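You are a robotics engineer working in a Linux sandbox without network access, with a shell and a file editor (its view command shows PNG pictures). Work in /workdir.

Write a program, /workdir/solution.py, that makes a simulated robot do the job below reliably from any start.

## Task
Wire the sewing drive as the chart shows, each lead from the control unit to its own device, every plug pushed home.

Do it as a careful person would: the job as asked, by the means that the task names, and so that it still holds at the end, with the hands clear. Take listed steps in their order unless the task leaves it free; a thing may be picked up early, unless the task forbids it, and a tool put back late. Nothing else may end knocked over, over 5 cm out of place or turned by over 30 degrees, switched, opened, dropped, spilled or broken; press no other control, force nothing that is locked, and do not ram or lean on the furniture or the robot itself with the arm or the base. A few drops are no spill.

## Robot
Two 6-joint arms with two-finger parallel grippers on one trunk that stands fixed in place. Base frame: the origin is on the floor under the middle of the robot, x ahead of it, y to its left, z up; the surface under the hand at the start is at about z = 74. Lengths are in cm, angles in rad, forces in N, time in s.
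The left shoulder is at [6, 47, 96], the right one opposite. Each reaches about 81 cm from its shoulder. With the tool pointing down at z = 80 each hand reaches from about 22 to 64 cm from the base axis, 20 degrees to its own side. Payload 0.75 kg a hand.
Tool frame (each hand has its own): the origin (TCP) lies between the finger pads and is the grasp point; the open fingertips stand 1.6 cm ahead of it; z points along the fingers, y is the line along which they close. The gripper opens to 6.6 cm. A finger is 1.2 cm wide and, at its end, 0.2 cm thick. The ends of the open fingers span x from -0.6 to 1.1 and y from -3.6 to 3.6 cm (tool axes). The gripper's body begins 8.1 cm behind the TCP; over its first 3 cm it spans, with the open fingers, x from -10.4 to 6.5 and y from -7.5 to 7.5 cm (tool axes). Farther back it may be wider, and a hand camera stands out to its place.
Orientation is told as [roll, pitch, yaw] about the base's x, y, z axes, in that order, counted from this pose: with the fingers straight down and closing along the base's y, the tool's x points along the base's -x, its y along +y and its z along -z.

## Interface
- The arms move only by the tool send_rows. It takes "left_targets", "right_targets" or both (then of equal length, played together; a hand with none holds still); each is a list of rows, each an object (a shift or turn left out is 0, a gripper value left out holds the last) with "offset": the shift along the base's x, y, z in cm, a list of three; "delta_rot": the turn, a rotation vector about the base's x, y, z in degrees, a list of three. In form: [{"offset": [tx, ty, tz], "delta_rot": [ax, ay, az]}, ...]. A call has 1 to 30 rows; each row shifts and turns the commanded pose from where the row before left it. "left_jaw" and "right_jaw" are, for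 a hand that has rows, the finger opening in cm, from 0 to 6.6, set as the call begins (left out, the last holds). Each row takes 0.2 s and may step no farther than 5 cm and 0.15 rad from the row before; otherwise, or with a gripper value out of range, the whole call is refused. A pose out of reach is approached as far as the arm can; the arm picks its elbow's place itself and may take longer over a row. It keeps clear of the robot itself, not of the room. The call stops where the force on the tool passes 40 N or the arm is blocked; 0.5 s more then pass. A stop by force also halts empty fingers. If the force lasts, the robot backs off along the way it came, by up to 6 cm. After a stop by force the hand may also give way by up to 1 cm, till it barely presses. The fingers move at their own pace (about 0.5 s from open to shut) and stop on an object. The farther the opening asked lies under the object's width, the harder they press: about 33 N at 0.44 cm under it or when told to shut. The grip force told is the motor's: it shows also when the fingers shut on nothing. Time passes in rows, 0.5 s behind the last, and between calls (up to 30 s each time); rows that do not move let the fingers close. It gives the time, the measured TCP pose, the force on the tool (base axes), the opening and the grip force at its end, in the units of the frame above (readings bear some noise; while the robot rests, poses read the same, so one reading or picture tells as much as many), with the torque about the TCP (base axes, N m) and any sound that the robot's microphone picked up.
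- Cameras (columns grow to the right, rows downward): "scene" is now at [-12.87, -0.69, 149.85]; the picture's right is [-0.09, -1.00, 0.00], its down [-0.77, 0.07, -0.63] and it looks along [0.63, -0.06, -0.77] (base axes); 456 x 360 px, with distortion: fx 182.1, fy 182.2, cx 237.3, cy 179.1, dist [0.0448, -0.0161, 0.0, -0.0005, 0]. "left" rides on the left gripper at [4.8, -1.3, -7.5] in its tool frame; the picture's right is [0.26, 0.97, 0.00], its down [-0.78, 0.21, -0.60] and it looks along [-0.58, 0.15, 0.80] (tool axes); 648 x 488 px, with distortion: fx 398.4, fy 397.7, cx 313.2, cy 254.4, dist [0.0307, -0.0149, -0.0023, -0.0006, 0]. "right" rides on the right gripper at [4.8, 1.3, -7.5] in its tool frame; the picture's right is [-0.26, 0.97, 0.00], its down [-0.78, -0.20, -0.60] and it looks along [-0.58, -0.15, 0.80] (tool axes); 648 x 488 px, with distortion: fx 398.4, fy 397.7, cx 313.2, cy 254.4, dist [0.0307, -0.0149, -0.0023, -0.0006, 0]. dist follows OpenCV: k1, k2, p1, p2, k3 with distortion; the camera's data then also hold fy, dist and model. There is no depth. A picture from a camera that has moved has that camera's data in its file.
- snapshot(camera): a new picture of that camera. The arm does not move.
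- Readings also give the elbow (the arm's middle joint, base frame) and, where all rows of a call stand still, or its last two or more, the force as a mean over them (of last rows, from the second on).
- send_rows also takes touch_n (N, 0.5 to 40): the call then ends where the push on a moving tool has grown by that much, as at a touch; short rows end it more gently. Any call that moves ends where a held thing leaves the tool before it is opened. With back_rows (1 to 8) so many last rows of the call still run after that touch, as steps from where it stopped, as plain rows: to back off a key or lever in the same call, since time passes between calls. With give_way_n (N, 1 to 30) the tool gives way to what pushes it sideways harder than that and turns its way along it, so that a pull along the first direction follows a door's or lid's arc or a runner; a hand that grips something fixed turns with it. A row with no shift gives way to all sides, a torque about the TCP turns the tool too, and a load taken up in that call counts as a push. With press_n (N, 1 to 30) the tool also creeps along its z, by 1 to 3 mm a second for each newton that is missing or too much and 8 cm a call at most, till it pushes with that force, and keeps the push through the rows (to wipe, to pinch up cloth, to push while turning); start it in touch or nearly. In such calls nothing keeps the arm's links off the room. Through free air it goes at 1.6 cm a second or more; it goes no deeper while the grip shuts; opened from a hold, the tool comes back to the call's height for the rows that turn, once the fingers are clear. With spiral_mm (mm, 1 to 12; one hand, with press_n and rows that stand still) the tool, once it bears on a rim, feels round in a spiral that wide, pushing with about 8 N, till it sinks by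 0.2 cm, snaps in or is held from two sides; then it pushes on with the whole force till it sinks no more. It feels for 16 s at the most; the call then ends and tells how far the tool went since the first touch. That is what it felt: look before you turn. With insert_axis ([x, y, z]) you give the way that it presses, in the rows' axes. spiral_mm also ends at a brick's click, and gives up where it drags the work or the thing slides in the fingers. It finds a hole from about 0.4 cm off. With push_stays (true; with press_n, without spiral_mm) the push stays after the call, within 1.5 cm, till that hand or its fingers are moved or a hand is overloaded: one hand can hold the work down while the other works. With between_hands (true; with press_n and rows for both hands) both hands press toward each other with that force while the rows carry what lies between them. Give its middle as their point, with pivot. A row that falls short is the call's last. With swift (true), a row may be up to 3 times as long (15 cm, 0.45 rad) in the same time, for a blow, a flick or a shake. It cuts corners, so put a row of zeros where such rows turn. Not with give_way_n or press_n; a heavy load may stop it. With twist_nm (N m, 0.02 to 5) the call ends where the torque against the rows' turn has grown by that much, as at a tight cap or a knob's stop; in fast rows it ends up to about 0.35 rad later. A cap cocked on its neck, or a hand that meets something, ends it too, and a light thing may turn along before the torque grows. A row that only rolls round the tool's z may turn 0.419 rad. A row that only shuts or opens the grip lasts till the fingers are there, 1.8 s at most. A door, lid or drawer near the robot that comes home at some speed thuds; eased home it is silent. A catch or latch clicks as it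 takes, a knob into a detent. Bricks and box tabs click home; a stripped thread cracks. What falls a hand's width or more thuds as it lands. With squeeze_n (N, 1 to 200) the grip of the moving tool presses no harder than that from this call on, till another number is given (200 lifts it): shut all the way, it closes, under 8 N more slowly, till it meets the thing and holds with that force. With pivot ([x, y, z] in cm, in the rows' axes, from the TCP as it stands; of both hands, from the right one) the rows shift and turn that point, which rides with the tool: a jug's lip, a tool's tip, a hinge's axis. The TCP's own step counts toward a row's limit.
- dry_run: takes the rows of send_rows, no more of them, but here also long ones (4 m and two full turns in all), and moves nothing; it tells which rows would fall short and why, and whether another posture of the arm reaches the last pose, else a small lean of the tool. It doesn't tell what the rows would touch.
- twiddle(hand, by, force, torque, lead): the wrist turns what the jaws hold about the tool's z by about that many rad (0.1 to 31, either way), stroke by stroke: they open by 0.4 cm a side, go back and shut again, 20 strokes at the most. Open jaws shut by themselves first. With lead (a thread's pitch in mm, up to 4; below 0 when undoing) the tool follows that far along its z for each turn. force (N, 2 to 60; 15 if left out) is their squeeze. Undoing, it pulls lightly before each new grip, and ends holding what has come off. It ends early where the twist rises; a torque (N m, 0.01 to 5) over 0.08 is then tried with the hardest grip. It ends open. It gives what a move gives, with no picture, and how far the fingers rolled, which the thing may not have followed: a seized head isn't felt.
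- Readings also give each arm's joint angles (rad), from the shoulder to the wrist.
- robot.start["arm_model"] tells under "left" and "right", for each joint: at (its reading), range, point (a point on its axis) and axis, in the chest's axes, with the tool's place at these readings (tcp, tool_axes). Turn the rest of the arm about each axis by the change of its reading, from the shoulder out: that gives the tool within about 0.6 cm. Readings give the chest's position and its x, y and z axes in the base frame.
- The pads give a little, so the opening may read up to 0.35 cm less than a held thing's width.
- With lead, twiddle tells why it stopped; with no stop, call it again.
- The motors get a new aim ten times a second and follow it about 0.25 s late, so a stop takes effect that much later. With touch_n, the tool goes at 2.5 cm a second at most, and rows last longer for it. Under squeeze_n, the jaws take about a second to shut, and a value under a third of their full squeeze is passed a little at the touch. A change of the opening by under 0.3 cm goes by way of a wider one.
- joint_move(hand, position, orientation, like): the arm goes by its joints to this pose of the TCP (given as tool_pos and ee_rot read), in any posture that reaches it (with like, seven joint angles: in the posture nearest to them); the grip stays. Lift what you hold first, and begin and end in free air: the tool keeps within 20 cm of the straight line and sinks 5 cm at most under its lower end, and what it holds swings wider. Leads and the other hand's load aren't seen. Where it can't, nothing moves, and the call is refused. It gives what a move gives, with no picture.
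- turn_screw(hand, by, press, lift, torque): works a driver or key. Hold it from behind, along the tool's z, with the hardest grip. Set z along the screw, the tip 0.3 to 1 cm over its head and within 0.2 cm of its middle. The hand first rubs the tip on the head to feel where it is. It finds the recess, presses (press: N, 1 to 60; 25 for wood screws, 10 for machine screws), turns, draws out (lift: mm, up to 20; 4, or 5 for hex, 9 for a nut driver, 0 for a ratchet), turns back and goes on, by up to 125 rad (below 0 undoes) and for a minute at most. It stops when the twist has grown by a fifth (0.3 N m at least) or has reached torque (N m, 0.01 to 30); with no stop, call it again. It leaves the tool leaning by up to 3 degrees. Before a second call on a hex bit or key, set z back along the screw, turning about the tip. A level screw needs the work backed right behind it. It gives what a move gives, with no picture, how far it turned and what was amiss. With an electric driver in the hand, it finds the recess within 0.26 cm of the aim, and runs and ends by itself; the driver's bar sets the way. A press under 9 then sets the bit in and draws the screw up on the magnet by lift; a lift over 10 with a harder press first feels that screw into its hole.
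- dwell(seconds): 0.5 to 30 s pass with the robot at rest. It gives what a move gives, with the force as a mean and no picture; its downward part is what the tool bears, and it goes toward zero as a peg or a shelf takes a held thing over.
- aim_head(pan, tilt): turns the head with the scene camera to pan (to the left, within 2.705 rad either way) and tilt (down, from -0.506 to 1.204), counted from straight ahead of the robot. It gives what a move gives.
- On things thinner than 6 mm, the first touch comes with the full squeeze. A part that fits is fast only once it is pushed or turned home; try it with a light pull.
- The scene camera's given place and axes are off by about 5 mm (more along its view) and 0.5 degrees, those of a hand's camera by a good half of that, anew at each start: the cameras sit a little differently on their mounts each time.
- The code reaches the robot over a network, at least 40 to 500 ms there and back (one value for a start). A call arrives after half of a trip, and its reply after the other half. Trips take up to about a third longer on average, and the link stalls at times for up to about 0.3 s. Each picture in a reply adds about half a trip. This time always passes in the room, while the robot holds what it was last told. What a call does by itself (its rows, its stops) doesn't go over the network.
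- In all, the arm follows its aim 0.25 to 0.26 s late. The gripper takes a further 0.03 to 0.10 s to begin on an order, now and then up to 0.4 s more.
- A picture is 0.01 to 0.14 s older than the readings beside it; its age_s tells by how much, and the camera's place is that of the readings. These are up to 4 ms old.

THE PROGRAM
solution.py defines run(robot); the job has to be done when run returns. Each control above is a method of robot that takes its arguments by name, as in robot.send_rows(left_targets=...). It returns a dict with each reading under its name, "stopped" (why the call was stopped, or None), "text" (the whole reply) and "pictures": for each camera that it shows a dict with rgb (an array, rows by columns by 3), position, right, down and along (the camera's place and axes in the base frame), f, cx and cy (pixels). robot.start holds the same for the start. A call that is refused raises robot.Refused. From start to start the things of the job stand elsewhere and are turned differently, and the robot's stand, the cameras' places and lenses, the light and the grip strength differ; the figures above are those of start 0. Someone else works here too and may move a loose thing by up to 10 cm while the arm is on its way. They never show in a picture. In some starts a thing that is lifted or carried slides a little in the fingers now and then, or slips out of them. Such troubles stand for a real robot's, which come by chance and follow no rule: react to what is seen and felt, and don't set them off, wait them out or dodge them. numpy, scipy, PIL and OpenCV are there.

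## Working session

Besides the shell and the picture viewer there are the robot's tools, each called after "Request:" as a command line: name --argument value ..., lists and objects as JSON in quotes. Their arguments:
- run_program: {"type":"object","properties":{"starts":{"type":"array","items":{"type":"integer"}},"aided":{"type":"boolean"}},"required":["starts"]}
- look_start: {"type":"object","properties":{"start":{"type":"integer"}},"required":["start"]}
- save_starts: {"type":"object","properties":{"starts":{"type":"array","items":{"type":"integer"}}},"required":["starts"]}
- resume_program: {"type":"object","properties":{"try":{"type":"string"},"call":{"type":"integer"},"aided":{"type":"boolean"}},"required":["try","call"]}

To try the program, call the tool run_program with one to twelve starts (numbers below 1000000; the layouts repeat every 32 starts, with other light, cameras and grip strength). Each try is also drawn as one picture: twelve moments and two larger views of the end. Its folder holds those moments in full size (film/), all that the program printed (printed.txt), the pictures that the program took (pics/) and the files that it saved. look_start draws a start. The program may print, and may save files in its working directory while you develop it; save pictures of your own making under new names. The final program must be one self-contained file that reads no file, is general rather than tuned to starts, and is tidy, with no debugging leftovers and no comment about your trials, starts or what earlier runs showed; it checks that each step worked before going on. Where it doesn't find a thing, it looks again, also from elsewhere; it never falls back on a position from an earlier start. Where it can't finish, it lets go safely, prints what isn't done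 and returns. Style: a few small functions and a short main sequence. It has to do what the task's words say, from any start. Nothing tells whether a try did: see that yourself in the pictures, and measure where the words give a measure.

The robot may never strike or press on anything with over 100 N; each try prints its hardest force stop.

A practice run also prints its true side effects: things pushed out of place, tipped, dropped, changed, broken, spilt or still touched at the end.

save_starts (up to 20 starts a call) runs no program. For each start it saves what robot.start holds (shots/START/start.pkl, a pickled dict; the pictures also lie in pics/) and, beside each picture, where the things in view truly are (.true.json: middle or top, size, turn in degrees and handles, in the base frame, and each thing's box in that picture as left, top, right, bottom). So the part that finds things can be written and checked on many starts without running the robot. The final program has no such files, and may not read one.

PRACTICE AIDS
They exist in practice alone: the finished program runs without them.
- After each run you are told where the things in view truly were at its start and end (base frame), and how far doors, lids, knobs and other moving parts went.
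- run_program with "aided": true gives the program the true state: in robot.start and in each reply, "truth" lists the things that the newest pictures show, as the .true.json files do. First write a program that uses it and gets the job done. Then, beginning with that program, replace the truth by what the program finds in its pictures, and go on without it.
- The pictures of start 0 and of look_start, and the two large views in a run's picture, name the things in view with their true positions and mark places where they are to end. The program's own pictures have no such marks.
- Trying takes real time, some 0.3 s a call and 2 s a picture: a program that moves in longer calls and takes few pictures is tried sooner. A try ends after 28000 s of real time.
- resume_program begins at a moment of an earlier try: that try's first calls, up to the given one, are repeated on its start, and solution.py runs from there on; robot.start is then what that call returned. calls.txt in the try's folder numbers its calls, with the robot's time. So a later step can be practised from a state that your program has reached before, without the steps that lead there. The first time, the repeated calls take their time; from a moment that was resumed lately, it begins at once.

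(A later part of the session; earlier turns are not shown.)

```bash
cd /workdir; cat src/g_work.py
```

```text
# ---------------------------------------------------------------- getting about and looking

# Poses for first looks at the drive, for the left arm: x, y, z and yaw, pitch, roll in degrees.
FIRST_LOOKS = [(-23, 12, 17, -28, 8, 0), (-25, 10, 21, -15, 20, 0), (-13, 13, 9, -25, 20, 0),
               (-16, 17, 14, 40, 10, 10), (-10, 30, 9, 0, 5, -10), (-16, 38, 16, -55, 0, 0)]
CHART_LOOKS = [(-20, 6, 22, -15, 35, 0), (-16, 14, 26, -35, 45, 0), (-24, 0, 28, 0, 40, 0)]
SLACK = 0.28   # a plug that looks farther out of its socket than this has not latched


class Workplace:
    def __init__(self, robot):
        self.arms = [Arm(robot, name) for name in ("left", "right")]
        self.leads, self.parked = {}, set()
        self.table = Table(self.leads)
        self.planner = Planner(self.arms, self.table)
        self.chart_votes = np.zeros((len(CIRCUITS), len(COLOURS)))
        self.ajar = None   # a plug that sticks in its socket but is not home, and that socket
        self.doubted = []   # the sockets that have failed a closing check

    def travel(self, arm, goal, opening=None, load=NO_LOAD):
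        """Takes the hand to goal, with the other hand out of the way."""
        for other in self.arms:
            if other is not arm:
                self.park(other)
        self.parked.discard(arm)
        self.route(arm, goal, opening, load)

    def route(self, arm, goal, opening=None, load=NO_LOAD):
        """Goes up, across and down, by the first route that is clear."""
        start, routes = arm.tool(), []
        stride, heights = (2.0, (11, 14, 19)) if len(load) else (4.0, (13, 10, 17, 8))
        width = arm.opening if opening is None else opening
        floor = min(0.8, *[clearance(T, width, self.leads, load) for T in (start, goal)]) - 0.15
        for back, righting, height in product((0, 5, 10), (0, 0.6), heights):
            up, over = [shifted(righted(T, righting), max(0, height - T[2, 3]) * Z) for T in (start, goal)]
            away, back_in = [shifted(T, -min(back, max(0, T[0, 3] + 22)) * X) for T in (up, over)]
            stops = [start, up, away, back_in, over, goal]
            path = [T for leg in zip(stops, stops[1:], (2, stride, stride, stride, 1.5)) for T in arm.swing(*leg)]
            path = [T for T, before in zip(path, [start] + path) if np.abs(gap(T, before)).max() > 1e-3] or [goal]
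            harm = max(floor - min(clearance(T, width, self.leads, load) for T in path), 0)
            routes.append((harm + np.maximum(-0.1 - arm.room(np.array(path)), 0).sum(), path))
            if routes[-1][0] == 0:
                break
        note('      route', len(routes), min(r[0] for r in routes)) if len(routes) > 17 else None
        arm.follow(min(routes, key=lambda r: r[0])[1], opening=opening)

    def park(self, arm):
        if arm not in self.parked:
            self.route(arm, tool_pose((-22, arm.base()[1, 3] + 44 * arm.side, 22)))
            self.parked.add(arm)

    def look_at_drive(self, arm, x, y, z, yaw, pitch, roll):
        goal = tool_pose((x, y * arm.side, z), *np.radians([yaw * arm.side, pitch, roll * arm.side]))
        if not arm.sightings:
            goal[:3, 3] = min(x, -22), goal[1, 3], max(z, 17)
        while arm.room(goal) < 0.1 and abs(goal[1, 3]) < 45:
            goal = shifted(goal, (-0.5, 2 * arm.side, 0))
        self.travel(arm, goal)
        view = arm.look()
        if arm.sightings and view.shares and not self.chart_is_read():
            self.read_chart(view)

    def get_bearings(self, arm):
        """Calibrates an arm on the drive, and reads the chart on the way."""
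        for look in FIRST_LOOKS * 2:
            if len(arm.sightings) < len(FIRST_LOOKS):
                self.look_at_drive(arm, *look)
        if len(arm.sightings) < 3:
            raise Trouble(f"the {arm.name} camera does not find the drive")

    def read_chart(self, view):
        """Finds the chart, which stands loose, and counts the colours that its rows show."""
        sighting = locate_camera(CHART_EDGES, view, np.diag([3.1, 4, 0.3, 0.02, 0.02, 0.04]) ** 2)
        note('chart at', sighting and gap(sighting[0], view.camera) * [1, 1, 1, 57, 57, 57])
        if sighting and abs(sighting[0][2, 3] - view.camera[2, 3]) < 1:
            spots = [[(0, u + du, v + dv) for u, du, dv in product(CHART_PLUGS, (-0.6, 0, 0.6), (-0.3, 0.3))]
                     for v in CHART_ROWS]
            pixels, shown = view.project(apply(CHART, spots), sighting[0])
            self.chart_votes += np.array([(view.sample(view.shares[c], pixels) * shown).sum(1) for c in COLOURS]).T

    def chart_is_read(self):
        return (self.chart_votes[linear_sum_assignment(-self.chart_votes)] > 3).sum() >= len(CIRCUITS) - 1

    def assign_leads(self):
        for arm, look in product(self.arms, CHART_LOOKS):
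            if not self.chart_is_read():
                self.look_at_drive(arm, *look)
        if not self.chart_is_read():
            raise Trouble("the chart cannot be read")
        rows, columns = linear_sum_assignment(-self.chart_votes)
        note('chart', self.chart_votes[rows, columns], [COLOURS[c] for c in columns])
        self.leads.update({COLOURS[c]: Lead(COLOURS[c], CIRCUITS[r]) for r, c in zip(rows, columns)})

    def look_down(self, place, height=18.0, yaw=0.0, rather=None, asides=(0, 4, 8, 14)):
        """A picture of a place from as steeply above as an arm can get; None if neither gets there."""
        def awkwardness(option):
            arm, pitch, aside = option
            return pitch + 0.04 * aside + 0.3 * (arm is not (rather or self.arms[int(place[1] < arm.base()[1, 3])]))

        for arm, pitch, aside in sorted(product(self.arms, np.radians([-22, -12, 0, 12, 22]), asides), key=awkwardness):
            goal = tool_pose((0, 0, height), yaw, pitch)
            camera = goal @ arm.mount()
            ray = camera[:3, 2] - 0.12 * camera[:3, 1]
            looked_at = camera[:3, 3] - ray * camera[2, 3] / ray[2]
            goal = shifted(goal, np.r_[place[:2], 0] - looked_at + aside * arm.side * Y)
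            if arm.room(goal) > 0.03 and clearance(goal, OPEN, self.leads) > 1:
                self.travel(arm, goal, OPEN)
                return arm.look()
        return None

    def look_at_table(self, place, height=18.0, yaw=0.0, rather=None):
        view = self.look_down(place, height, yaw, rather)
        if view:
            self.table.update(view)

    def search(self, leads, near):
        """Looks over the table, from near outward and then from closer, till these leads' plugs are accounted for."""
        middle = self.arms[0].base()[1, 3]
        high = [((-13, middle + y), 21, 0) for y in (-44, -27, -9, 9, 27, 44)]
        low = [((x, y), 13, yaw) for y in np.arange(-48, 49, 12) for x, yaw in ((-6, 0), (-20, 0.6 * np.sign(y)))]
        for stations in (high, low):
            for place, height, yaw in sorted(stations, key=lambda s: np.linalg.norm(np.subtract(s[0], near[:2]))):
                missing = [lead for lead in leads if len(self.table.loose(lead)) < len(lead.empty_sockets())]
                if any(stations is high or self.table.shows_cable(lead, place) for lead in missing):
                    self.look_at_table(place, height, yaw)

    def job_on_table(self):
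        """The next job, for a plug and a spot that have been seen since anything was last moved."""
        searched = False
        for _ in range(10):
            job = self.planner.next_job()
            unseen = [T for T in (job.spot, job.landing)
                      if T is not None and covered(self.table.seen, T, (-2, 2), (0, 2)) < 8]
            if job is NO_JOB:
                if searched:
                    break
                self.table.plugs, searched = [], True
                self.search(self.planner.begun() or self.leads.values(), self.arms[0].tool()[:3, 3])
            elif not self.table.is_fresh(job.grasp.plug):
                plug = job.grasp.plug
                self.look_at_table(plug.pose[:3, 3], rather=job.grasp.arm)
                self.table.forget(plug)
                self.search([self.leads[plug.colour]], plug.pose[:3, 3])
            elif unseen and not searched:
                self.look_at_table(unseen[0][:3, 3], rather=job.grasp.arm)
            else:
                break
        return job

    def choose_job(self):
        """First a plug that is ajar; a lead whose second plug can't be got at is begun afresh."""
        job, self.ajar = self.planner.job_for_ajar(*self.ajar) if self.ajar else NO_JOB, None
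        if job.cost < HOPELESS:
            return job
        job = self.job_on_table()
        for lead in self.planner.begun():
            if job.cost + 3 * lead.setbacks > HOPELESS:
                y = lead.home.pop()
                afresh = self.planner.job_afresh(lead, y)
                if afresh is not NO_JOB:
                    lead.setbacks = 0
                    return afresh
                lead.home.add(y)
        return job

    def inspect(self, lead, y, view, slack):
        """Notes whether a socket's plug is home within this slack, ajar or missing; in doubt it looks again."""
        home, found, outs = home_pose(y), [], []
        for yaw in (None, 0.0, 0.5 * np.sign(y + 0.1), -0.3 * np.sign(y + 0.1)):
            view = view if yaw is None else self.look_down((-1, y), 14, yaw, asides=(0, 4))
            seen = view and plug_in_socket(view, lead, y)
            if seen:
                found.append(seen)
                outs.append(home[0, 3] - seen.pose[0, 3] + max(0, np.linalg.norm(seen.pose[1:3, 0]) - 0.12) * 5)
            if len(found) > 1 or (found and outs[0] < 0.6 * slack):
                break
        if found and np.mean(outs) < slack:
            lead.home.add(y)
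        else:
            lead.home.discard(y)
            self.ajar = (found[-1], y) if found else None
        return view

    def heard_a_pop(self):
        heard = any(arm.popped for arm in self.arms)
        for arm in self.arms:
            arm.popped = False
        return heard

    def all_still_home(self):
        view = None
        for y, lead in sorted((y, lead) for lead in self.leads.values() for y in lead.home):
            view = self.inspect(lead, y, view, SLACK + 0.1 * self.doubted.count(y))
            if y not in lead.home:
                self.doubted.append(y)
                return False
        return True

    def undone(self):
        return [f"the {lead.colour} lead is not in the {lead.place_name(y)}"
                for lead in self.leads.values() for y in lead.empty_sockets()]


# ---------------------------------------------------------------- handling a plug

# Steps in a plug's frame from which a fit of its outline may start.
SLIDES = [(x, 0, z, 0, pitch, 0) for x, z, pitch in [(0, 0, 0), (0.6, 0, 0), (-0.6, 0, 0), (0, -0.5, 0), (0, 0.5, 0),
                                                     (0, 0, 0.3), (0, 0, -0.3), (-1.2, 0, 0), (1.2, 0, 0)]]
SHIFTS = [(*shift, 0, 0, 0) for shift in np.r_[[(0, 0, 0)], 0.6 * np.eye(3), -0.6 * np.eye(3)]]
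# Shifts along y and z with which a socket is tried.
AIMS = [(0, 0), (0, 0), (0, 0.17), (0, -0.17), (0.17, 0), (-0.17, 0)]
LIFT = 11.0   # the height at which the grip is checked before a hoist


class Errand:
    """One job under way. hold is the tool's pose in the frame of the plug between the fingers, width their opening."""

    def __init__(self, place, job):
        self.place, self.job, self.arm = place, job, job.grasp.arm
        self.lead = place.leads[job.grasp.plug.colour]
        self.colour, self.shape = self.lead.colour, self.lead.shape
        self.hold, self.width = job.grasp.hold, 0.0
        _, y, z = job.grasp.plug.pose[:3, 3]
        # The socket in which the plug's tip sticks, if any.
        self.socket = min(self.lead.sockets, key=lambda s: abs(s - y)) if z > SOCKET_Z - 0.7 else None
        self.lifted = self.latched = False
        self.drift = np.zeros(2)   # how far the plug strayed along y and z as the last push began
        self.spots = []   # where plugs were laid down

    def perform(self):
        job = self.job
        lying = self.hover()
        if lying is None:
            return
        self.pick_up(lying)
        if self.socket is None:
            self.draw_out()
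        else:
            self.check_hold()
            if job.landing is None and job.spot is None and self.push_home(home_pose(self.socket)):
                return self.let_go()
            self.pull_out(home_pose(self.socket))
        self.lifted = True
        if job.landing is not None:
            self.hoist()
        if job.socket is None:
            return self.put_down(job.spot)
        if job.relay:
            self.hand_over(*job.relay)
        way = way_into(self.arm, self.lead, job.socket, self.hold, self.place.leads, 0.0)
        self.seat(way[1]) if way else self.put_down()

    def plug(self):
        return self.arm.tool() @ inverse(self.hold)

    def sight_plug(self, view):
        """The plug under the open fingers, seen from close by."""
        plug, shape, slides = self.job.grasp.plug, self.shape, SLIDES[:3]
        seen = fit_plug(view, self.colour, shape, plug.pose, (0.4, 0.4, 0.12, 0.08, 0.05, 0.15), slides)
        if seen.score < 0.75 and self.socket is None:   # its cable may prop it up or hold it on its edge
            rolls, ground = [0] if shape.round else [0, np.pi / 4, -np.pi / 4, np.pi / 2], upright(plug.pose)
            ground[2, 3] = 0.1
            ways = [ground @ pose((axis_height(shape, roll) + abs(tilt)) * Z, turn(tilt * Y)) @ leaning(roll)
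                    for roll, tilt in product(rolls, (0, 0.4, -0.4))]
            fits = [fit_plug(view, self.colour, shape, way, (0.5, 0.45, 0.4, 0.2, 0.2, 0.2), slides) for way in ways]
            fits.append(fit_plug(view, self.colour, shape, plug.pose, (0.6, 0.6, 0.12, 0.08, 0.05, 0.2), SHIFTS))
            note('propped', seen.score, np.array([f.score for f in fits]))
            seen = max(fits + [seen], key=lambda fit: fit.score + 0.1 * (fit is seen))
        note('hover fit', seen.score, gap(seen.pose, plug.pose) * [1, 1, 1, 57, 57, 57], 'roll %d' % np.degrees(roll_of(seen.pose, shape)), truth_gap(seen))
        if seen.score < 0.35:
            raise Trouble(f"the {self.colour} plug is no longer where it was seen")
        return seen

    def hover(self):
        """Brings the fingers over the plug and tells its pose; None if it lies so that a new plan is needed."""
        arm, grasp, shape = self.arm, self.job.grasp, self.shape
        over = upright(grasp.plug.pose) @ leaning(grasp.lean) @ pose((2.8 + abs(grasp.lean)) * Z) @ self.hold
        self.place.travel(arm, over if self.socket is None else shifted(over, -3 * X), grasp.opening)
        if self.socket is not None:
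            arm.go(over, 0.8)
        view = arm.look()
        seen = self.sight_plug(view)
        if self.socket is not None:
            return seen.pose
        seen, planned = right_way_round(view, seen), grasp.plug.pose
        roll = roll_of(seen.pose, shape)
        lying = shifted(seen.pose, max(axis_height(shape, roll) - seen.pose[2, 3], -0.15) * Z)
        turned = lying[:3, 0] @ planned[:3, 0] < 0 or abs(np.sin(roll - roll_of(planned, shape))) > 0.3
        tilted = abs(tilt_of(lying) - tilt_of(planned)) > 0.18
        cramped = arm.room(upright(lying) @ leaning(grasp.lean) @ self.hold) < -0.02
        if turned or ((tilted or cramped) and grasp.plug.score < SEEN_CLOSELY):
            self.place.table.trust(self.colour, lying)
            note('TROUBLE replan', 'cramped' * int(cramped), 'roll %d tilt %d' % (np.degrees(roll), np.degrees(tilt_of(lying))))
            return None
        return lying

    def close_on(self, grasp, frame):
        """Shuts the fingers on the plug that has this frame, and tells the hold that they have on it."""
        arm = grasp.arm
        note('down', gap(arm.tool(), frame @ grasp.hold) * [1, 1, 1, 57, 57, 57])
        arm.grip(0)
        note('width', arm.opening)
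        excess = arm.opening - grasp.opening + 2 * FINGER_GAP
        if not -0.4 < excess < (0.15 if self.shape.round or grasp.edgewise else 0.5 * abs(grasp.lean) - 0.03):
            raise Trouble(f"the fingers did not close squarely on the {self.colour} plug alone")
        self.width = arm.opening
        reached = inverse(frame) @ arm.tool()
        return nudged(reached, -gap(reached, grasp.hold) * [0, 1, 0, 1, 0, 1])

    def pick_up(self, lying):
        frame = upright(lying) @ leaning(self.job.grasp.lean)
        goal = frame @ self.hold
        self.arm.go(shifted(goal, 1.3 * frame[:3, 2]))
        self.arm.glide(shifted(goal, 1.3 * frame[:3, 2]), goal, 0.45)
        self.hold = true_hold(self.close_on(self.job.grasp, frame), lying)

    def draw_out(self):
        """Slides the plug back from under a cable that crosses it."""
        arm, length = self.arm, BODY_END + self.shape.tip - self.job.grasp.along + 2.5
        for distance in (length, length - 2) if self.job.grasp.crossed else ():
            goal = shifted(arm.tool(), 0.4 * Z - distance * self.plug()[:3, 0])
            if arm.room(goal) > -0.02 and clearance(goal, arm.opening, self.place.leads) > 0.2:
                return arm.go(goal, 0.8)

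    def check_hold(self):
        """Sees how the plug sits between the fingers now."""
        view, expected = self.arm.look(), self.plug()
        seen = fit_plug(view, self.colour, self.shape, expected, (0.15, 0.06, 0.1, 0.02, 0.05, 0.02))
        if seen.score < 0.7 or apart(seen.pose, expected) > 0.25:
            slid = fit_plug(view, self.colour, self.shape, expected, (0.8, 0.06, 0.6, 0.02, 0.3, 0.02), SLIDES)
            seen = slid if slid.score > max(seen.score + 0.05, 0.55) else seen
        note('hold fit', view.located, seen.score, gap(inverse(expected) @ seen.pose, np.eye(4)) * [1, 1, 1, 57, 57, 57], truth_gap(seen), self.arm.opening)
        if seen.score < 0.3:
            raise Trouble(f"the {self.colour} plug is not seen between the fingers as it should be")
        self.hold = inverse(seen.pose) @ self.arm.tool()

    def check_grip(self):
        if not self.arm.holds() or self.arm.opening < 0.5 * self.width:
            raise Trouble(f"the {self.colour} plug has slipped out of the fingers")

    def carry(self, tool):
        self.place.travel(self.arm, tool, load=apply(inverse(self.hold), np.concatenate(whole(self.shape))))
        self.check_grip()

    def hoist(self):
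        """Lifts the whole lead out from among the others and lays its other plug down on top of them."""
        arm, spot, here = self.arm, self.job.landing, self.plug()[:3, 3]
        here[0] = np.clip(here[0], -17, -11)
        for start in np.linspace(here, spot[:3, 3], 6):
            way = way_to_hoist(arm, self.shape, self.hold, self.job.grasp.edgewise, start, spot)
            if arm.room(way).min() > 0.05:
                break
        self.place.table.lose(self.lead)
        note('hoist', [brief(T) + ' pitch %d' % np.degrees(np.arccos(-T[2, 2])) for T in way], arm.room(way))
        self.carry(shifted(arm.tool(), (LIFT - arm.tool()[2, 3]) * Z))
        self.carry(way[0])
        note(peek('up', self))
        for tool in way[1:]:
            arm.ease(tool)
            self.check_grip()
        note(peek('on', self))
        self.place.table.plugs.append(Plug(self.colour, spot, 0.0))
        self.lead.landings.append(spot)
        self.spots.append(spot)

    def reach_for(self, grasp, meeting):
        """Brings the other hand's fingers round the held plug, led by its own camera; tells the plug's pose."""
        taker, frame = grasp.arm, meeting
        holder = giving_pose(np.eye(4), taker, self.hold), self.arm.opening
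        self.place.parked.discard(taker)
        self.place.route(taker, drawn_back(frame @ grasp.hold, 9), grasp.opening)
        frame = self.arm.tool() @ inverse(holder[0])
        for back, spread, tries in ((4.5, (0.7, 0.7, 0.7, 0.05, 0.04, 0.14), SHIFTS),
                                    (2.6, (0.3, 0.3, 0.3, 0.05, 0.04, 0.06), SHIFTS[:1])):
            taker.go(drawn_back(frame @ grasp.hold, back), 1.0)
            view = taker.look()
            seen = fit_plug(view, self.colour, self.shape, frame, spread, tries, [holder])
            note('relay fit', view.located, seen.score, gap(inverse(frame) @ seen.pose, np.eye(4)) * [1, 1, 1, 57, 57, 57], truth_gap(seen))
            if seen.score < 0.4:
                raise Trouble(f"the {taker.name} camera does not find the {self.colour} plug in the other hand")
            frame = seen.pose
        taker.glide(drawn_back(frame @ grasp.hold, back), frame @ grasp.hold, 0.45)
        return frame

    def hand_over(self, grasp, meeting):
        """Passes a plug that is held edgewise to the other hand; the hand that ends up empty draws back."""
        self.carry(giving_pose(meeting, grasp.arm, self.hold))
        empty = grasp.arm
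        try:
            self.hold = self.close_on(grasp, self.reach_for(grasp, meeting))
            note(peek('both', self))
            empty, self.arm, self.job = self.arm, grasp.arm, self.job._replace(grasp=grasp)
        finally:
            self.release(empty)
            empty.go(drawn_back(empty.tool(), 9), 1.0)
        self.check_grip()

    @staticmethod
    def release(arm):
        """Opens the fingers just enough."""
        opening = min(OPEN, max(arm.opening, 1.3) + 1.0)
        for _ in range(3):
            arm.grip(opening)
            if arm.opening > opening - 0.25:
                break

    def let_go(self):
        self.release(self.arm)
        self.arm.go(shifted(drawn_back(self.arm.tool(), 3), 1.5 * Z), 1.0)

    def put_down(self, spot=None):
        spot = self.place.planner.refuge(self.job.grasp, self.plug()) if spot is None else spot
        note('put down', brief(spot))
        goal = way_down(spot, self.job.grasp)
        if apart(spot, self.plug()) > 2:
            self.carry(shifted(goal, 1.5 * Z))
        else:
            self.arm.go(shifted(self.arm.tool(), 0.6 * Z))
        self.arm.go(goal, 0.8)
        self.let_go()
        self.spots.append(spot)

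    def seat(self, roll):
        """Brings the plug to its socket and pushes it home."""
        def before(distance):
            return shifted(home, -(self.shape.tip + distance) * X) @ self.hold

        arm, y = self.arm, self.job.socket
        home = home_pose(y, roll)
        self.carry(shifted(before(4.5), 3 * Z))
        self.check_hold()
        for aim in AIMS:
            if not way_into(arm, self.lead, y, self.hold, self.place.leads, 0.0, [roll]):
                raise Trouble(f"the {self.colour} plug sits too awkwardly in the fingers")
            home = shifted(home_pose(y, roll), (0, *(aim - 0.7 * self.drift)))
            arm.go(before(4.2))
            arm.go(before(2.2), 0.7)
            self.check_hold()
            arm.follow([before(1.7)], learning=0.7)
            arm.glide(before(1.7), before(0.5), 0.3)
            arm.glide(before(0.5), before(0.14), 0.18)
            note('at rim', gap(arm.tool(), before(0.14)) * [1, 1, 1, 57, 57, 57], 'room', arm.room(arm.tool()), arm.force)
            self.socket = y
            if self.push_home(home):
                return self.let_go()
            self.pull_out(home)
        raise Trouble(f"the {self.colour} plug does not go into the {self.lead.place_name(y)}")

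    def drive(self, home, way):
        """Pushes the plug in (way 1) or pulls it out (way -1), harder only while it rests.

        True once it has snapped in or stands firm at its full depth. A stop undoes that: the robot then backs off.
        """
        arm, force, stops, off = self.arm, 2.0, 0, gap(self.plug(), home)
        for step in range(60):
            depth = off[0] + self.shape.tip
            aim = nudged(home, off * np.r_[1, [0.5 * (depth > 0.5)] * 5])
            stopped = arm.push(shifted(aim, way * (0.08 + 0.25 * ramp(force, 6, 2)) * X) @ self.hold, way * force)
            moved, off = way * (self.plug()[0, 3] - aim[0, 3]), gap(self.plug(), home)
            note('  push' if way > 0 else '  pull', force, off * [1, 1, 1, 57, 57, 57], arm.force, stopped and 'stopped', 'snap' in arm.reply['text'])
            astray = np.hypot(*off[1:3])
            firm = force > 13 and moved < 0.05 and -0.15 < off[0] < 0.25 and astray < 0.45
            self.latched = way > 0 and not stopped and ("snap" in arm.reply["text"] or firm)
            self.drift = off[1:3] if way > 0 and step == 0 else self.drift
            force = max(2.0, force + (-3 if stopped else np.clip(2.5 - 25 * moved, -3, 2.5)))
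            stops += bool(stopped)
            through = off[0] > 0.6 if way > 0 else off[0] < -self.shape.tip - 0.2
            on_rim = way > 0 and depth < (0.1 if astray < 0.22 else 0.45)
            if self.latched or through or stops > 1 or force > (11 if on_rim else 24) or astray > 0.7:
                break
        arm.relax()
        return self.latched

    def push_home(self, home):
        """True if the plug is felt to latch, or is seen to be all the way in after the push has failed."""
        if not self.drive(home, 1):
            self.check_hold()
            self.latched = self.plug()[0, 3] - home[0, 3] > -0.12
        return self.latched

    def pull_out(self, home):
        self.drive(home, -1)
        if self.plug()[0, 3] - home[0, 3] > 0.4 - self.shape.tip:
            raise Trouble(f"the {self.colour} plug does not come out of its socket")
        self.arm.go(shifted(home, -(self.shape.tip + 2) * X) @ self.hold, 0.7)
        self.socket, self.arm.popped = None, False

    def give_up(self):
        """Lays down what the hand may still hold, and lifts the hand away."""
        for attempt in range(3):
            self.arm.relax()
            aloft = self.arm.holds() and self.lifted and self.socket is None
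            try:
                return self.put_down() if aloft and attempt < 2 else self.let_go()
            except Trouble as trouble:
                print(trouble)


# ---------------------------------------------------------------- the job

def carry_out(place, job):
    errand, table, plug = Errand(place, job), place.table, job.grasp.plug
    note('JOB', errand.arm.name, plug.colour, 'cost %.1f grasp %.1f' % (job.cost, job.grasp.cost), job.grasp.along, 'pitch %d' % np.degrees(job.grasp.slant), 'back' * job.grasp.backward, 'lean %.1f' % job.grasp.lean, 'edge' * int(job.grasp.edgewise), 'relay %s slant %d' % (brief(job.relay.meeting), np.degrees(job.relay.grasp.slant)) if job.relay else '', 'crossed' * int(job.grasp.crossed), 'from', brief(plug.pose), 'roll %d' % np.degrees(roll_of(plug.pose, errand.shape)) if roll_of(plug.pose, errand.shape) else '', 'spot', job.spot is not None and brief(job.spot), 'landing', job.landing is not None and brief(job.landing), 'to', job.socket)
    table.forget(plug)
    table.disturb()
    try:
        errand.perform()
    except Trouble as trouble:
        print(trouble)
        note('TROUBLE', trouble)
        place.planner.failed.append(job.grasp)
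        errand.give_up()
    if errand.lifted:
        table.cables[plug.colour][:] = False
    if errand.socket is not None:
        place.inspect(errand.lead, errand.socket, errand.arm.look(), SLACK + 0.05 if errand.latched else -np.inf)
    seated = errand.socket in errand.lead.home
    errand.lead.setbacks = 0 if seated else errand.lead.setbacks + (1 if errand.lifted else 0.6)
    place.planner.in_hand = errand.lead if errand.lifted else place.planner.in_hand
    note('HOME', plug.colour, job.socket, peek('done', errand)) if seated else None
    if errand.lead.empty_sockets() and not place.ajar:
        for near in errand.spots[::-1] or [errand.arm.tool()]:
            place.look_at_table(near[:3, 3])
        place.search([errand.lead], near[:3, 3])


def survey(place):
    """Finds the drive, reads the chart and looks for the leads."""
    for arm in place.arms:
        place.get_bearings(arm)
    place.assign_leads()
    place.search(place.leads.values(), place.arms[1].tool()[:3, 3])
    return True


def do_next_job(place):
    """True once there is nothing more that can be done."""
    if (place.heard_a_pop() or not place.undone()) and place.all_still_home() and not place.undone():
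        return True
    job = place.choose_job()
    return job is NO_JOB or carry_out(place, job)


def clear_hands(place):
    for arm in place.arms:
        place.park(arm)
    return True


def persist(step, place, times):
    """Repeats a step till it tells that it is through."""
    for _ in range(times):
        try:
            if step(place):
                return True
        except Trouble as trouble:
            print(trouble)
            note('TROUBLE outside', trouble)
    return False


def run(robot):
    cv2.setNumThreads(1)
    place = Workplace(robot)
    if persist(survey, place, 3):
        persist(do_next_job, place, 70)
    persist(clear_hands, place, 3)
    note(peek('end', None))
    print("\n".join(place.undone()) or ("all plugs are home" if place.leads else "nothing is wired"))
```

```bash
cd /workdir; cat src/a_base.py src/d_arm.py src/e_table.py
```

```text
"""Wires the sewing drive as its chart shows.

Places are in cm in the bench frame: the origin lies on the table under the
middle of the control unit's front, x points into that front, y left, z up.
Poses are 4 x 4 matrices.
"""
from collections import namedtuple
from copy import copy
from itertools import combinations, permutations, product

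import cv2
import numpy as np
from scipy.optimize import linear_sum_assignment
from scipy.spatial import ConvexHull
from scipy.spatial.transform import Rotation

X, Y, Z = np.eye(3)
DOWN = np.diag([-1.0, 1.0, -1.0])   # the tool's axes with the fingers straight down


class Trouble(Exception):
    """A step did not work out."""


# ---------------------------------------------------------------- geometry

def turn(vector):
    return cv2.Rodrigues(np.asarray(vector, float))[0]


def turn_of(matrix):
    return Rotation.from_matrix(matrix).as_rotvec()


def unit(v):
    return v / np.maximum(np.linalg.norm(v, axis=-1, keepdims=True), 1e-9)


def wrap(angle):
    return (angle + np.pi) % (2 * np.pi) - np.pi


def ramp(x, low, high):
    return np.clip((x - low) / (high - low), 0, 1)


def pose(place=(0, 0, 0), axes=np.eye(3)):
    T = np.eye(4)
    T[:3, :3], T[:3, 3] = axes, place
    return T


def inverse(T):
    return pose(-T[:3, :3].T @ T[:3, 3], T[:3, :3].T)


def apply(T, points):
    return np.asarray(points, float) @ T[:3, :3].T + T[:3, 3]


def shifted(T, by):
    return pose(T[:3, 3] + by, T[:3, :3])


def nudged(T, step):
    """T shifted by step[:3] and turned about its own place by step[3:]."""
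    return pose(T[:3, 3] + step[:3], turn(step[3:]) @ T[:3, :3])


def righted(T, share):
    """A tool's pose with the fingers turned part of the way toward straight down."""
    return nudged(T, np.r_[0, 0, 0, share * np.cross(Z, T[:3, 2])])


def gap(A, B):
    """The step that takes pose B to pose A."""
    return np.r_[A[:3, 3] - B[:3, 3], turn_of(A[:3, :3] @ B[:3, :3].T)]


def line(start, goal, stride):
    """Poses at most stride apart on the straight way to goal."""
    step = gap(goal, start)
    count = int(max(np.linalg.norm(step[:3]), 25 * np.linalg.norm(step[3:])) / stride - 0.01) + 1
    return [nudged(start, step * k / count) for k in range(1, count + 1)]


def apart(A, B):
    return np.linalg.norm(A[:3, 3] - B[:3, 3])


def tool_pose(place, yaw=0.0, pitch=0.0, roll=0.0):
    """Fingers down, then leant sideways by roll and ahead by pitch, then turned by yaw."""
    return pose(place, turn(yaw * Z) @ turn(roll * X) @ turn(-pitch * Y) @ DOWN)


# ---------------------------------------------------------------- arms

ALONG_FOREARM = np.array([[0, 0, -1], [0, 1, 0], [1, 0, 0]], float)   # wrist axes in the tool frame
# Expected errors: the six joints' zeros, the arm's base on the bench, the camera on the hand.
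ERROR_SIZES = np.array([0.03, 0.01, 0.01, 0.06, 0.04, 0.06] + [3, 8, 0.4, 0.008, 0.008, 0.03]
                       + [0.25, 0.25, 0.45, 0.005, 0.005, 0.005])
JOINT_RANGES = np.array([[-3.0, 0.1, 0.55, -2.9, 0.2, -3.04], [3.0, 2.0, 2.7, 2.9, 2.18, 3.04]])
# How far each joint's command has to swing before a joint that turns back moves again.
DEAD_BANDS = np.array([0.005, 0.029, 0.013, 0.005, 0.009, 0.005])
JOINT_STIFFNESS = np.array([7000, 17500, 17500, 3500, 5500, 2000])   # N cm / rad
BENCH_GUESS = np.array([50.0, -2.0, 74.0])   # in the robot's frame; only aims the first look
PLATFORM_X, PLATFORM_Z = 17.5, 87.0   # the hand has to stay ahead of or above the robot's own platform
OPEN = 6.6
SHORTFALLS = ("out of reach", "commanded pose is now the measured")


def camera_of(picture):
    axes = np.array([picture["right"], picture["down"], picture["along"]], float).T
    return pose(picture["position"], Rotation.from_matrix(axes).as_matrix())


class Arm:
    """One arm, calibrated against the bench from its own pictures as it works.

    Its joints are: waist, rise of the upper arm, bend of the elbow and the wrist's roll, bend and twist.
    """

    def __init__(self, robot, name):
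        self.robot, self.name, self.side = robot, name, 1 if name == "left" else -1
        model = robot.start["arm_model"][name]
        shoulder, elbow, wrist = np.array(model["point"])[[1, 3, 5]]
        self.shoulder = shoulder + robot.start["chest position"]
        links = np.diff([shoulder, elbow, wrist, model["tcp"]], axis=0)
        self.upper, self.fore, self.hand = np.linalg.norm(links, axis=1)
        self.popped = False   # whether a plug was heard to come out of its socket
        self.read(robot.start)
        self.command = self.forward(self.q)
        self.plain_mount = inverse(self.command) @ camera_of(robot.start["pictures"][name])
        self.bench_guess = BENCH_GUESS.copy()
        self.errors, self.spread = np.zeros(18), np.diag(ERROR_SIZES ** 2)
        self.sightings = []
        self.wanted, self.way, self.lead = self.q, np.zeros(6), np.zeros(6)
        self.wood = None

    def forward(self, q, with_axes=False):
        """The tool's pose in the robot's frame as the robot itself reckons it."""
        waist = turn(q[0] * Z)
        elbow = self.shoulder + self.upper * (waist @ turn(-q[1] * Y))[:, 0]
        forearm = waist @ turn((q[2] - q[1]) * Y)
        wrist = elbow + self.fore * forearm[:, 0]
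        rolled = forearm @ turn(q[3] * X)
        hand = rolled @ turn(q[4] * Y) @ turn(q[5] * X)
        T = pose(wrist + self.hand * hand[:, 0], hand @ ALONG_FOREARM.T)
        if not with_axes:
            return T
        return (T, np.array([self.shoulder, self.shoulder, elbow, wrist, wrist, wrist]),
                np.array([Z, -waist[:, 1], waist[:, 1], forearm[:, 0], rolled[:, 1], hand[:, 0]]))

    def backward(self, T):
        """The joints for a pose in the robot's frame, or for a stack of poses."""
        x, y, z = np.moveaxis(T[..., :3, 3] - self.hand * T[..., :3, 2] - self.shoulder, -1, 0)
        cosine = (x * x + y * y + z * z - self.upper ** 2 - self.fore ** 2) / (2 * self.upper * self.fore)
        waist, bend = np.arctan2(y, x), np.arccos(np.clip(cosine, -1, 1))
        rise = np.arctan2(self.fore * np.sin(bend), self.upper + self.fore * np.cos(bend))
        rise = rise + np.arctan2(z, np.hypot(x, y))
        along = np.stack([np.cos(waist), np.sin(waist), np.tan(rise - bend)], -1) * np.cos(rise - bend)[..., None]
        across = np.stack([-np.sin(waist), np.cos(waist), 0 * waist], -1)
        W = np.stack([along, across, np.cross(along, across)], -2) @ T[..., :3, :3] @ ALONG_FOREARM
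        return np.stack([waist, rise, bend, np.arctan2(W[..., 1, 0], -W[..., 2, 0]),
                         np.arccos(np.clip(W[..., 0, 0], -1, 1)), np.arctan2(W[..., 0, 1], W[..., 0, 2])], -1)

    def base(self):
        """The robot's frame in the bench frame, as this arm's pictures have it."""
        return nudged(pose(self.shoulder - self.bench_guess), self.errors[6:12]) @ pose(-self.shoulder)

    def mount(self):
        return self.plain_mount @ nudged(np.eye(4), self.errors[12:])

    def tool(self, q=None):
        return self.base() @ self.forward((self.q if q is None else q) + self.errors[:6])

    def joints_for(self, T):
        q = self.backward(inverse(self.base()) @ T) - self.errors[:6]
        q[..., 5] = wrap(q[..., 5])
        return q

    def room(self, T):
        """How far, in rad, the joints stay from their limits at this pose; nearness to the platform counts alike."""
        q = self.joints_for(T)
        free = np.minimum(q - JOINT_RANGES[0], JOINT_RANGES[1] - q)
        free[..., 3] = free[..., 3] * np.sin(q[..., 4]) - 0.1   # a nearly straight wrist rolls far for a small turn
        x, _, z = np.moveaxis((inverse(self.base()) @ T)[..., :3, :] @ HAND_CORNERS.T, -2, 0)
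        return np.minimum(free.min(-1), 0.15 * np.maximum(x - PLATFORM_X, z - PLATFORM_Z).min(-1))

    def camera_model(self, q):
        """The camera's pose at these joints, and how each of the errors moves it."""
        base = self.base()
        T, points, axes = self.forward(q + self.errors[:6], True)
        camera = base @ T @ self.mount()
        points, axes = apply(base, points), axes @ base[:3, :3].T
        J = np.zeros((6, 18))
        J[:, :6] = np.c_[np.cross(axes, camera[:3, 3] - points), axes].T
        J[:, 6:12] = np.eye(6)
        J[:3, 9:12] = np.cross(np.eye(3), camera[:3, 3] - points[0]).T
        J[:3, 12:15] = J[3:, 15:] = camera[:3, :3]
        return camera, J

    def calibrate(self):
        """Fits the errors to all sightings of the bench; those near the present posture count most."""
        for round_ in range(4):
            A, b = np.diag(ERROR_SIZES ** -2.0), -self.errors / ERROR_SIZES ** 2
            for q, seen, information in self.sightings:
                camera, J = self.camera_model(q)
                far = min(np.linalg.norm((q - self.q) * [2, 2, 1, 0.5, 0.5, 0.5]), 1.5)
                noise = np.diag([0.015 + 0.04 * far] * 3 + [0.001 + 0.001 * far] * 3) ** 2
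                W, miss = np.linalg.solve(np.eye(6) + information @ noise, information), gap(seen, camera)
                if round_ > 1:
                    W = W / (1 + miss @ W @ miss / 12)
                A, b = A + J.T @ W @ J, b + J.T @ W @ miss
            self.errors = self.errors + np.linalg.solve(A, b)
        self.spread = np.linalg.inv(A)

    def read(self, reply):
        axes = Rotation.from_euler("xyz", reply[self.name + "_ee_rot"]).as_matrix() @ DOWN
        self.q = self.backward(pose(reply[self.name + "_tool_pos"], axes))
        self.opening = reply[self.name + "_width"]
        self.force = np.array(reply[self.name + "_wrist_force"], float)
        self.reply, self.popped = reply, self.popped or "pop" in reply.get("text", "")

    def holds(self):
        return self.opening > 0.2 and self.reply[self.name + "_grip_force"] > 5

    def look(self):
        """Takes a picture; what it shows of the bench improves the calibration."""
        picture = self.robot.snapshot(camera=self.name)["pictures"][self.name]
        self.q = self.backward(camera_of(picture) @ inverse(self.plain_mount))
        camera, J = self.camera_model(self.q)
        view = View(picture, camera, self.mount(), self.opening, 4 if len(self.sightings) > 4 else 10)
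        sighting = locate_camera(DRIVE_EDGES, view, J @ self.spread @ J.T)
        if sighting:
            self.sightings.append((self.q, *sighting))
            self.calibrate()
            view.camera = self.camera_model(self.q)[0]
        note(setattr(view, 'located', sighting is not None)) if False else setattr(view, 'located', sighting is not None)
        wood = wood_colour(view)
        self.wood = self.wood if wood is None else wood
        view.shares = None if self.wood is None else colour_shares(view.rgb, self.wood)
        return view

    def send(self, commands, opening=None):
        """Plays these commanded poses as rows; returns why the robot stopped short, if it did."""
        rows, jaw = [], {} if opening is None else {self.name + "_jaw": float(opening)}
        elbow_step = 0.03 if self.holds() else 0.06
        for T in commands:
            step, bend = gap(T, self.command), abs(self.backward(T)[2] - self.backward(self.command)[2])
            parts = int(max(np.linalg.norm(step[:3]) / 4.9, np.linalg.norm(step[3:]) / 0.145, bend / elbow_step)) + 1
            step = step / parts
            rows += [{"offset": step[:3].tolist(), "delta_rot": np.degrees(step[3:]).tolist()}] * parts
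            self.command = T
        for first in range(0, len(rows), 30):
            try:
                self.read(self.robot.send_rows(**{self.name + "_targets": rows[first:first + 30]}, **jaw))
                stopped = self.reply["stopped"] or next((s for s in SHORTFALLS if s in self.reply["text"]), None)
            except self.robot.Refused as refusal:
                stopped = str(refusal)
            if stopped:
                self.command = self.forward(self.q)
                return stopped
        return None

    def grip(self, opening):
        self.send([self.command] * 3, opening)

    def take_up_friction(self, change):
        """Lets the command lead the joints that this change moves by their friction; tells which those are."""
        moving = np.abs(change) > 0.002
        way = np.where(moving, np.sign(change), self.way)
        self.lead, self.way = self.lead + (way - self.way) * DEAD_BANDS / 2, way
        return moving

    def follow(self, path, learning=1.0, opening=None):
        """Moves the tool through these poses, and learns from what it lags at the end."""
        commands, q = [], self.q if learning == 1 else self.wanted
        for T in path:
            self.wanted = self.joints_for(T)
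            q = np.where(self.take_up_friction(self.wanted - q), self.wanted, q)
            aim = self.wanted + self.lead
            aim[4] = min(aim[4], JOINT_RANGES[1, 4] + 0.005)
            commands.append(self.forward(aim))
        stopped = self.send(commands, opening)
        if stopped or apart(self.tool(), path[-1]) > 3.5:
            self.way, self.lead = np.zeros(6), np.zeros(6)
            if np.linalg.norm(self.force) < 25:
                self.command = self.forward(self.q)
            raise Trouble(f"the {self.name} arm fell short: {stopped or 'something holds it back'}")
        self.lead = self.lead + learning * np.clip(wrap(self.wanted - self.q), -0.03, 0.03)

    def go(self, goal, stride=1.5):
        self.follow(line(self.tool(), goal, stride))

    def ease(self, goal, count=26):
        """Moves along a line, starting and stopping softly, so that a hanging lead does not swing.

        The fingers dip on the way as far as the wrist needs to stay bent.
        """
        start, shares = self.tool(), (1 - np.cos(np.linspace(0, np.pi, count + 1)[1:])) / 2
        dips = np.arange(4) * 0.15
        paths = np.array([[righted(nudged(start, s * gap(goal, start)), dip * np.sin(np.pi * s)) for s in shares]
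                          for dip in dips])
        self.follow(paths[np.argmax(np.minimum(self.room(paths).min(1), 0.12) - 0.1 * dips)])

    def glide(self, start, goal, stride):
        """Moves along a line in short steps, making up for the error after each."""
        for T in line(start, goal, stride):
            self.follow([T], learning=0.45)

    def swing(self, start, goal, stride):
        """Poses from start to goal with the joints turning evenly and the height changing evenly."""
        first, last = self.joints_for(start), self.joints_for(goal)
        count = int(max(np.linalg.norm(goal[:3, 3] - start[:3, 3]), 25 * np.abs(last - first).max()) / stride) + 1
        shares = np.arange(1, count + 1) / count
        poses = [self.tool(first + s * (last - first)) for s in shares]
        return [shifted(T, (s * goal[2, 3] + (1 - s) * start[2, 3] - T[2, 3]) * Z) for s, T in zip(shares, poses)]

    def push(self, goal, force):
        """Aims at goal and bears on along the bench's x with about this force, allowing for each joint's give."""
        q = self.joints_for(goal)
        self.take_up_friction(self.joints_for(shifted(goal, 0.3 * np.sign(force) * X)) - q)
        T, points, axes = self.forward(q, True)
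        torques = np.cross(axes, apply(T, (0, 0, 1.3)) - points) @ self.base()[0, :3] * force
        return self.send([self.forward(q + self.lead + torques / JOINT_STIFFNESS)])

    def relax(self):
        self.lead, self.way = self.lead - self.way * DEAD_BANDS / 2, np.zeros(6)
        self.send([self.forward(self.q + self.lead)])


# ---------------------------------------------------------------- what lies on the table

SEEN_CLOSELY = 1.0   # the score of a plug that was seen from right under the fingers


class Lead:
    """A lead, the sockets that it belongs in (by their y), and those in which its plugs are home."""

    def __init__(self, colour, circuit):
        self.colour, self.circuit, self.shape = colour, circuit, SHAPES[circuit.kind]
        self.sockets, self.home = (circuit.unit_y, circuit.device.y), set()
        self.setbacks = 0   # how often it was handled since one of its plugs last went home
        self.landings = []   # where its other plug was laid down after hoisting it

    def empty_sockets(self):
        return [y for y in self.sockets if y not in self.home]

    def place_name(self, y):
        return f"{self.circuit.name} socket of the " + ("control unit" if y == self.circuit.unit_y else "device")


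def home_pose(y, roll=0.0):
    return pose((-BODY_END, y, SOCKET_Z), turn(roll * X))


def heading(plugs):
    return np.arctan2(plugs[..., 1, 0], plugs[..., 0, 0])


def upright(plug):
    """The frame at a plug with its x along the plug and its z straight up."""
    return pose(plug[:3, 3], turn(heading(plug) * Z))


def roll_of(plug, shape):
    """How far a plug is rolled from lying flat, up to a quarter turn either way."""
    return 0.0 if shape.round else wrap(2 * np.arctan2(plug[2, 1], plug[2, 2])) / 2


def tilt_of(plug):
    """How far a plug that its cable props up points downward."""
    return -np.arcsin(plug[2, 0]) if abs(plug[2, 0]) > 0.1 else 0.0


def axis_height(shape, roll):
    return shape.half_width * abs(np.sin(roll)) + shape.half_height * abs(np.cos(roll))


def plug_in_socket(view, lead, y):
    """The plug that sticks in a socket, straight or else pulled askew; None if this picture shows none."""
    home, shape = home_pose(y), lead.shape
    if view.project(apply(home, shape.body))[1].mean() < 0.8:
        return None
    seen = fit_plug(view, lead.colour, shape, home, (1.0, 0.08, 0.08, 0.3 if shape.round else 0.05, 0.05, 0.05),
                    [(-out, 0, 0, 0, 0, 0) for out in np.arange(0, shape.tip, 0.6)])
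    note('home fit', lead.colour, y, seen.score, gap(seen.pose, home) * [1, 1, 1, 57, 57, 57], truth_gap(seen))
    if seen.score > 0.3 and np.linalg.norm(gap(seen.pose, home)[1:3]) < 0.5:
        return seen
    askew = [home @ pose(BODY_END * X, turn(np.array(tilt))) @ pose(-(BODY_END + 0.3) * X)
             for tilt in ((0, 0, 0.25), (0, 0, -0.25), (0, -0.25, 0), (0, 0.25, 0))]
    fits = [fit_plug(view, lead.colour, shape, T, (0.4, 0.2, 0.2, 0.1, 0.12, 0.12)) for T in askew]
    seen = max(fits, key=lambda fit: fit.score)
    note('askew fit', lead.colour, y, seen.score, gap(seen.pose, home) * [1, 1, 1, 57, 57, 57], truth_gap(seen))
    return seen if seen.score > 0.6 and seen.pose[2, 3] > SOCKET_Z - 0.7 else None


def whole(shape):
    """Corners of a plug's parts: its body, its boot and its tip."""
    return [shape.body, BOOT, rod((BODY_END, 0.35), (BODY_END + shape.tip, 0.35))]


def cells_of(points):
    return np.round((points[..., :2] - TABLE_CORNER) / CELL).astype(np.int32)[..., ::-1]


def covered(image, frames, along, across, step=CELL):
    """The marked area of a map in two strips, on either side of the x axis of a frame or of a stack of them."""
    xs, ys = np.arange(*along, step), np.arange(*across, step)
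    xs, ys = [grid.ravel() for grid in np.meshgrid(xs, np.r_[ys, -ys])]
    points = np.swapaxes(frames[..., [0, 1, 3]] @ np.array([xs, ys, np.ones_like(xs)]), -1, -2)
    values = View.sample(image, cells_of(points).reshape(-1, len(xs), 2))
    return values.sum(1).reshape(frames.shape[:-2]) * step ** 2


class Table:
    """The loose plugs and the cables on the table, as the newest pictures have them."""

    def __init__(self, leads):
        self.leads = leads
        self.cables = {colour: np.zeros(TABLE_GRID.shape[:2], bool) for colour in COLOURS}
        self.plugs = []
        self.disturb()

    def disturb(self):
        """From now on, nothing counts as freshly seen."""
        self.fresh, self.seen = [], np.zeros(TABLE_GRID.shape[:2], np.float32)

    def is_fresh(self, plug):
        return any(plug is p for p in self.fresh)

    def forget(self, plug):
        self.plugs = [p for p in self.plugs if p is not plug]

    def lose(self, lead):
        self.plugs = [p for p in self.plugs if p.colour != lead.colour]

    def trust(self, colour, lying):
        """Notes a plug's pose from a close look, which looks from above do not overrule while it stays there."""
        self.plugs.append(Plug(colour, lying, SEEN_CLOSELY))
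        self.fresh.append(self.plugs[-1])

    def loose(self, lead):
        return [p for p in self.plugs if p.colour == lead.colour]

    def shows_cable(self, lead, place):
        return (np.linalg.norm(TABLE_GRID[self.cables[lead.colour]][:, :2] - place, axis=1) < 10).sum() > 20

    def update(self, view):
        eye, camera = view.camera[:3, 3], inverse(view.camera)
        for lead in self.leads.values():
            for y in lead.home:
                view.hide(apply(camera @ home_pose(y), np.r_[lead.shape.body, BOOT]), 3)
        rays = eye - TABLE_GRID
        pixels, known = view.project(TABLE_GRID)
        known &= (TABLE_GRID[..., 0] < -0.4) & (np.hypot(rays[..., 0], rays[..., 1]) < 1.5 * rays[..., 2])
        shares = {colour: view.sample(view.shares[colour], pixels) for colour in COLOURS}
        shares["white"] *= ON_TABLE
        anything = np.max(list(shares.values()), axis=0)
        for colour, lead in self.leads.items():
            share = shares[colour]
            if lead.empty_sockets():
                found = detect_plugs(share, known & (anything < share + 0.5), colour, lead.shape, eye)
                found = [right_way_round(view, plug) for plug in found]
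                self.merge(lead, found, known)
                for plug, part in product(found, (1.08 * lead.shape.body, BOOT)):
                    cv2.fillConvexPoly(share, cells_of(shadow(apply(plug.pose, part), eye)), 0)
            self.cables[colour][known] = share[known] > 0.6
        for plug in self.plugs:   # a metal tip looks like white cable
            tip = rod((BODY_END, 0.6), (BODY_END + self.leads[plug.colour].shape.tip + 0.3, 0.6))
            cv2.fillConvexPoly(self.cables["white"].view(np.uint8), cells_of(shadow(apply(plug.pose, tip), eye)), 0)
        self.seen[known] = 1

    def merge(self, lead, found, known):
        """Takes a picture's plugs of one lead in place of those that it should have shown."""
        def in_sight(plug):
            columns, rows = cells_of(apply(plug.pose, 1.3 * lead.shape.body)).T
            return known[np.clip(rows, 0, len(known) - 1), np.clip(columns, 0, known.shape[1] - 1)].all()

        confirmed = [p for p in self.loose(lead) if any(apart(p.pose, f.pose) < 1.5 for f in found)
                     and (self.is_fresh(p) or p.score == SEEN_CLOSELY)]
        old = confirmed + [p for p in self.loose(lead) if not in_sight(p)]
        self.fresh += found + confirmed
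        kept = []
        for plug in sorted(found + old, key=lambda p: -p.score - 0.25 * self.is_fresh(p)):
            if all(apart(plug.pose, p.pose) > 1.5 for p in kept):
                kept.append(plug)
        self.lose(lead)
        self.plugs += kept[:len(lead.empty_sockets())]

    def crowd(self, but):
        """Maps of the cables and of the loose plugs, without this one plug or this whole lead.

        A finished lead counts more, since its loop stands above the table and can be pulled out.
        """
        cables = np.max([self.cables[c] * np.float32(1 if lead.empty_sockets() else 1.5)
                         for c, lead in self.leads.items() if lead is not but], axis=0)
        plugs = np.zeros_like(cables)
        for plug in self.plugs:
            lead = self.leads[plug.colour]
            for part in whole(lead.shape) if plug is not but and lead is not but else ():
                cv2.fillConvexPoly(plugs, cv2.convexHull(cells_of(apply(plug.pose, part))), 1)
        return cables, plugs
```

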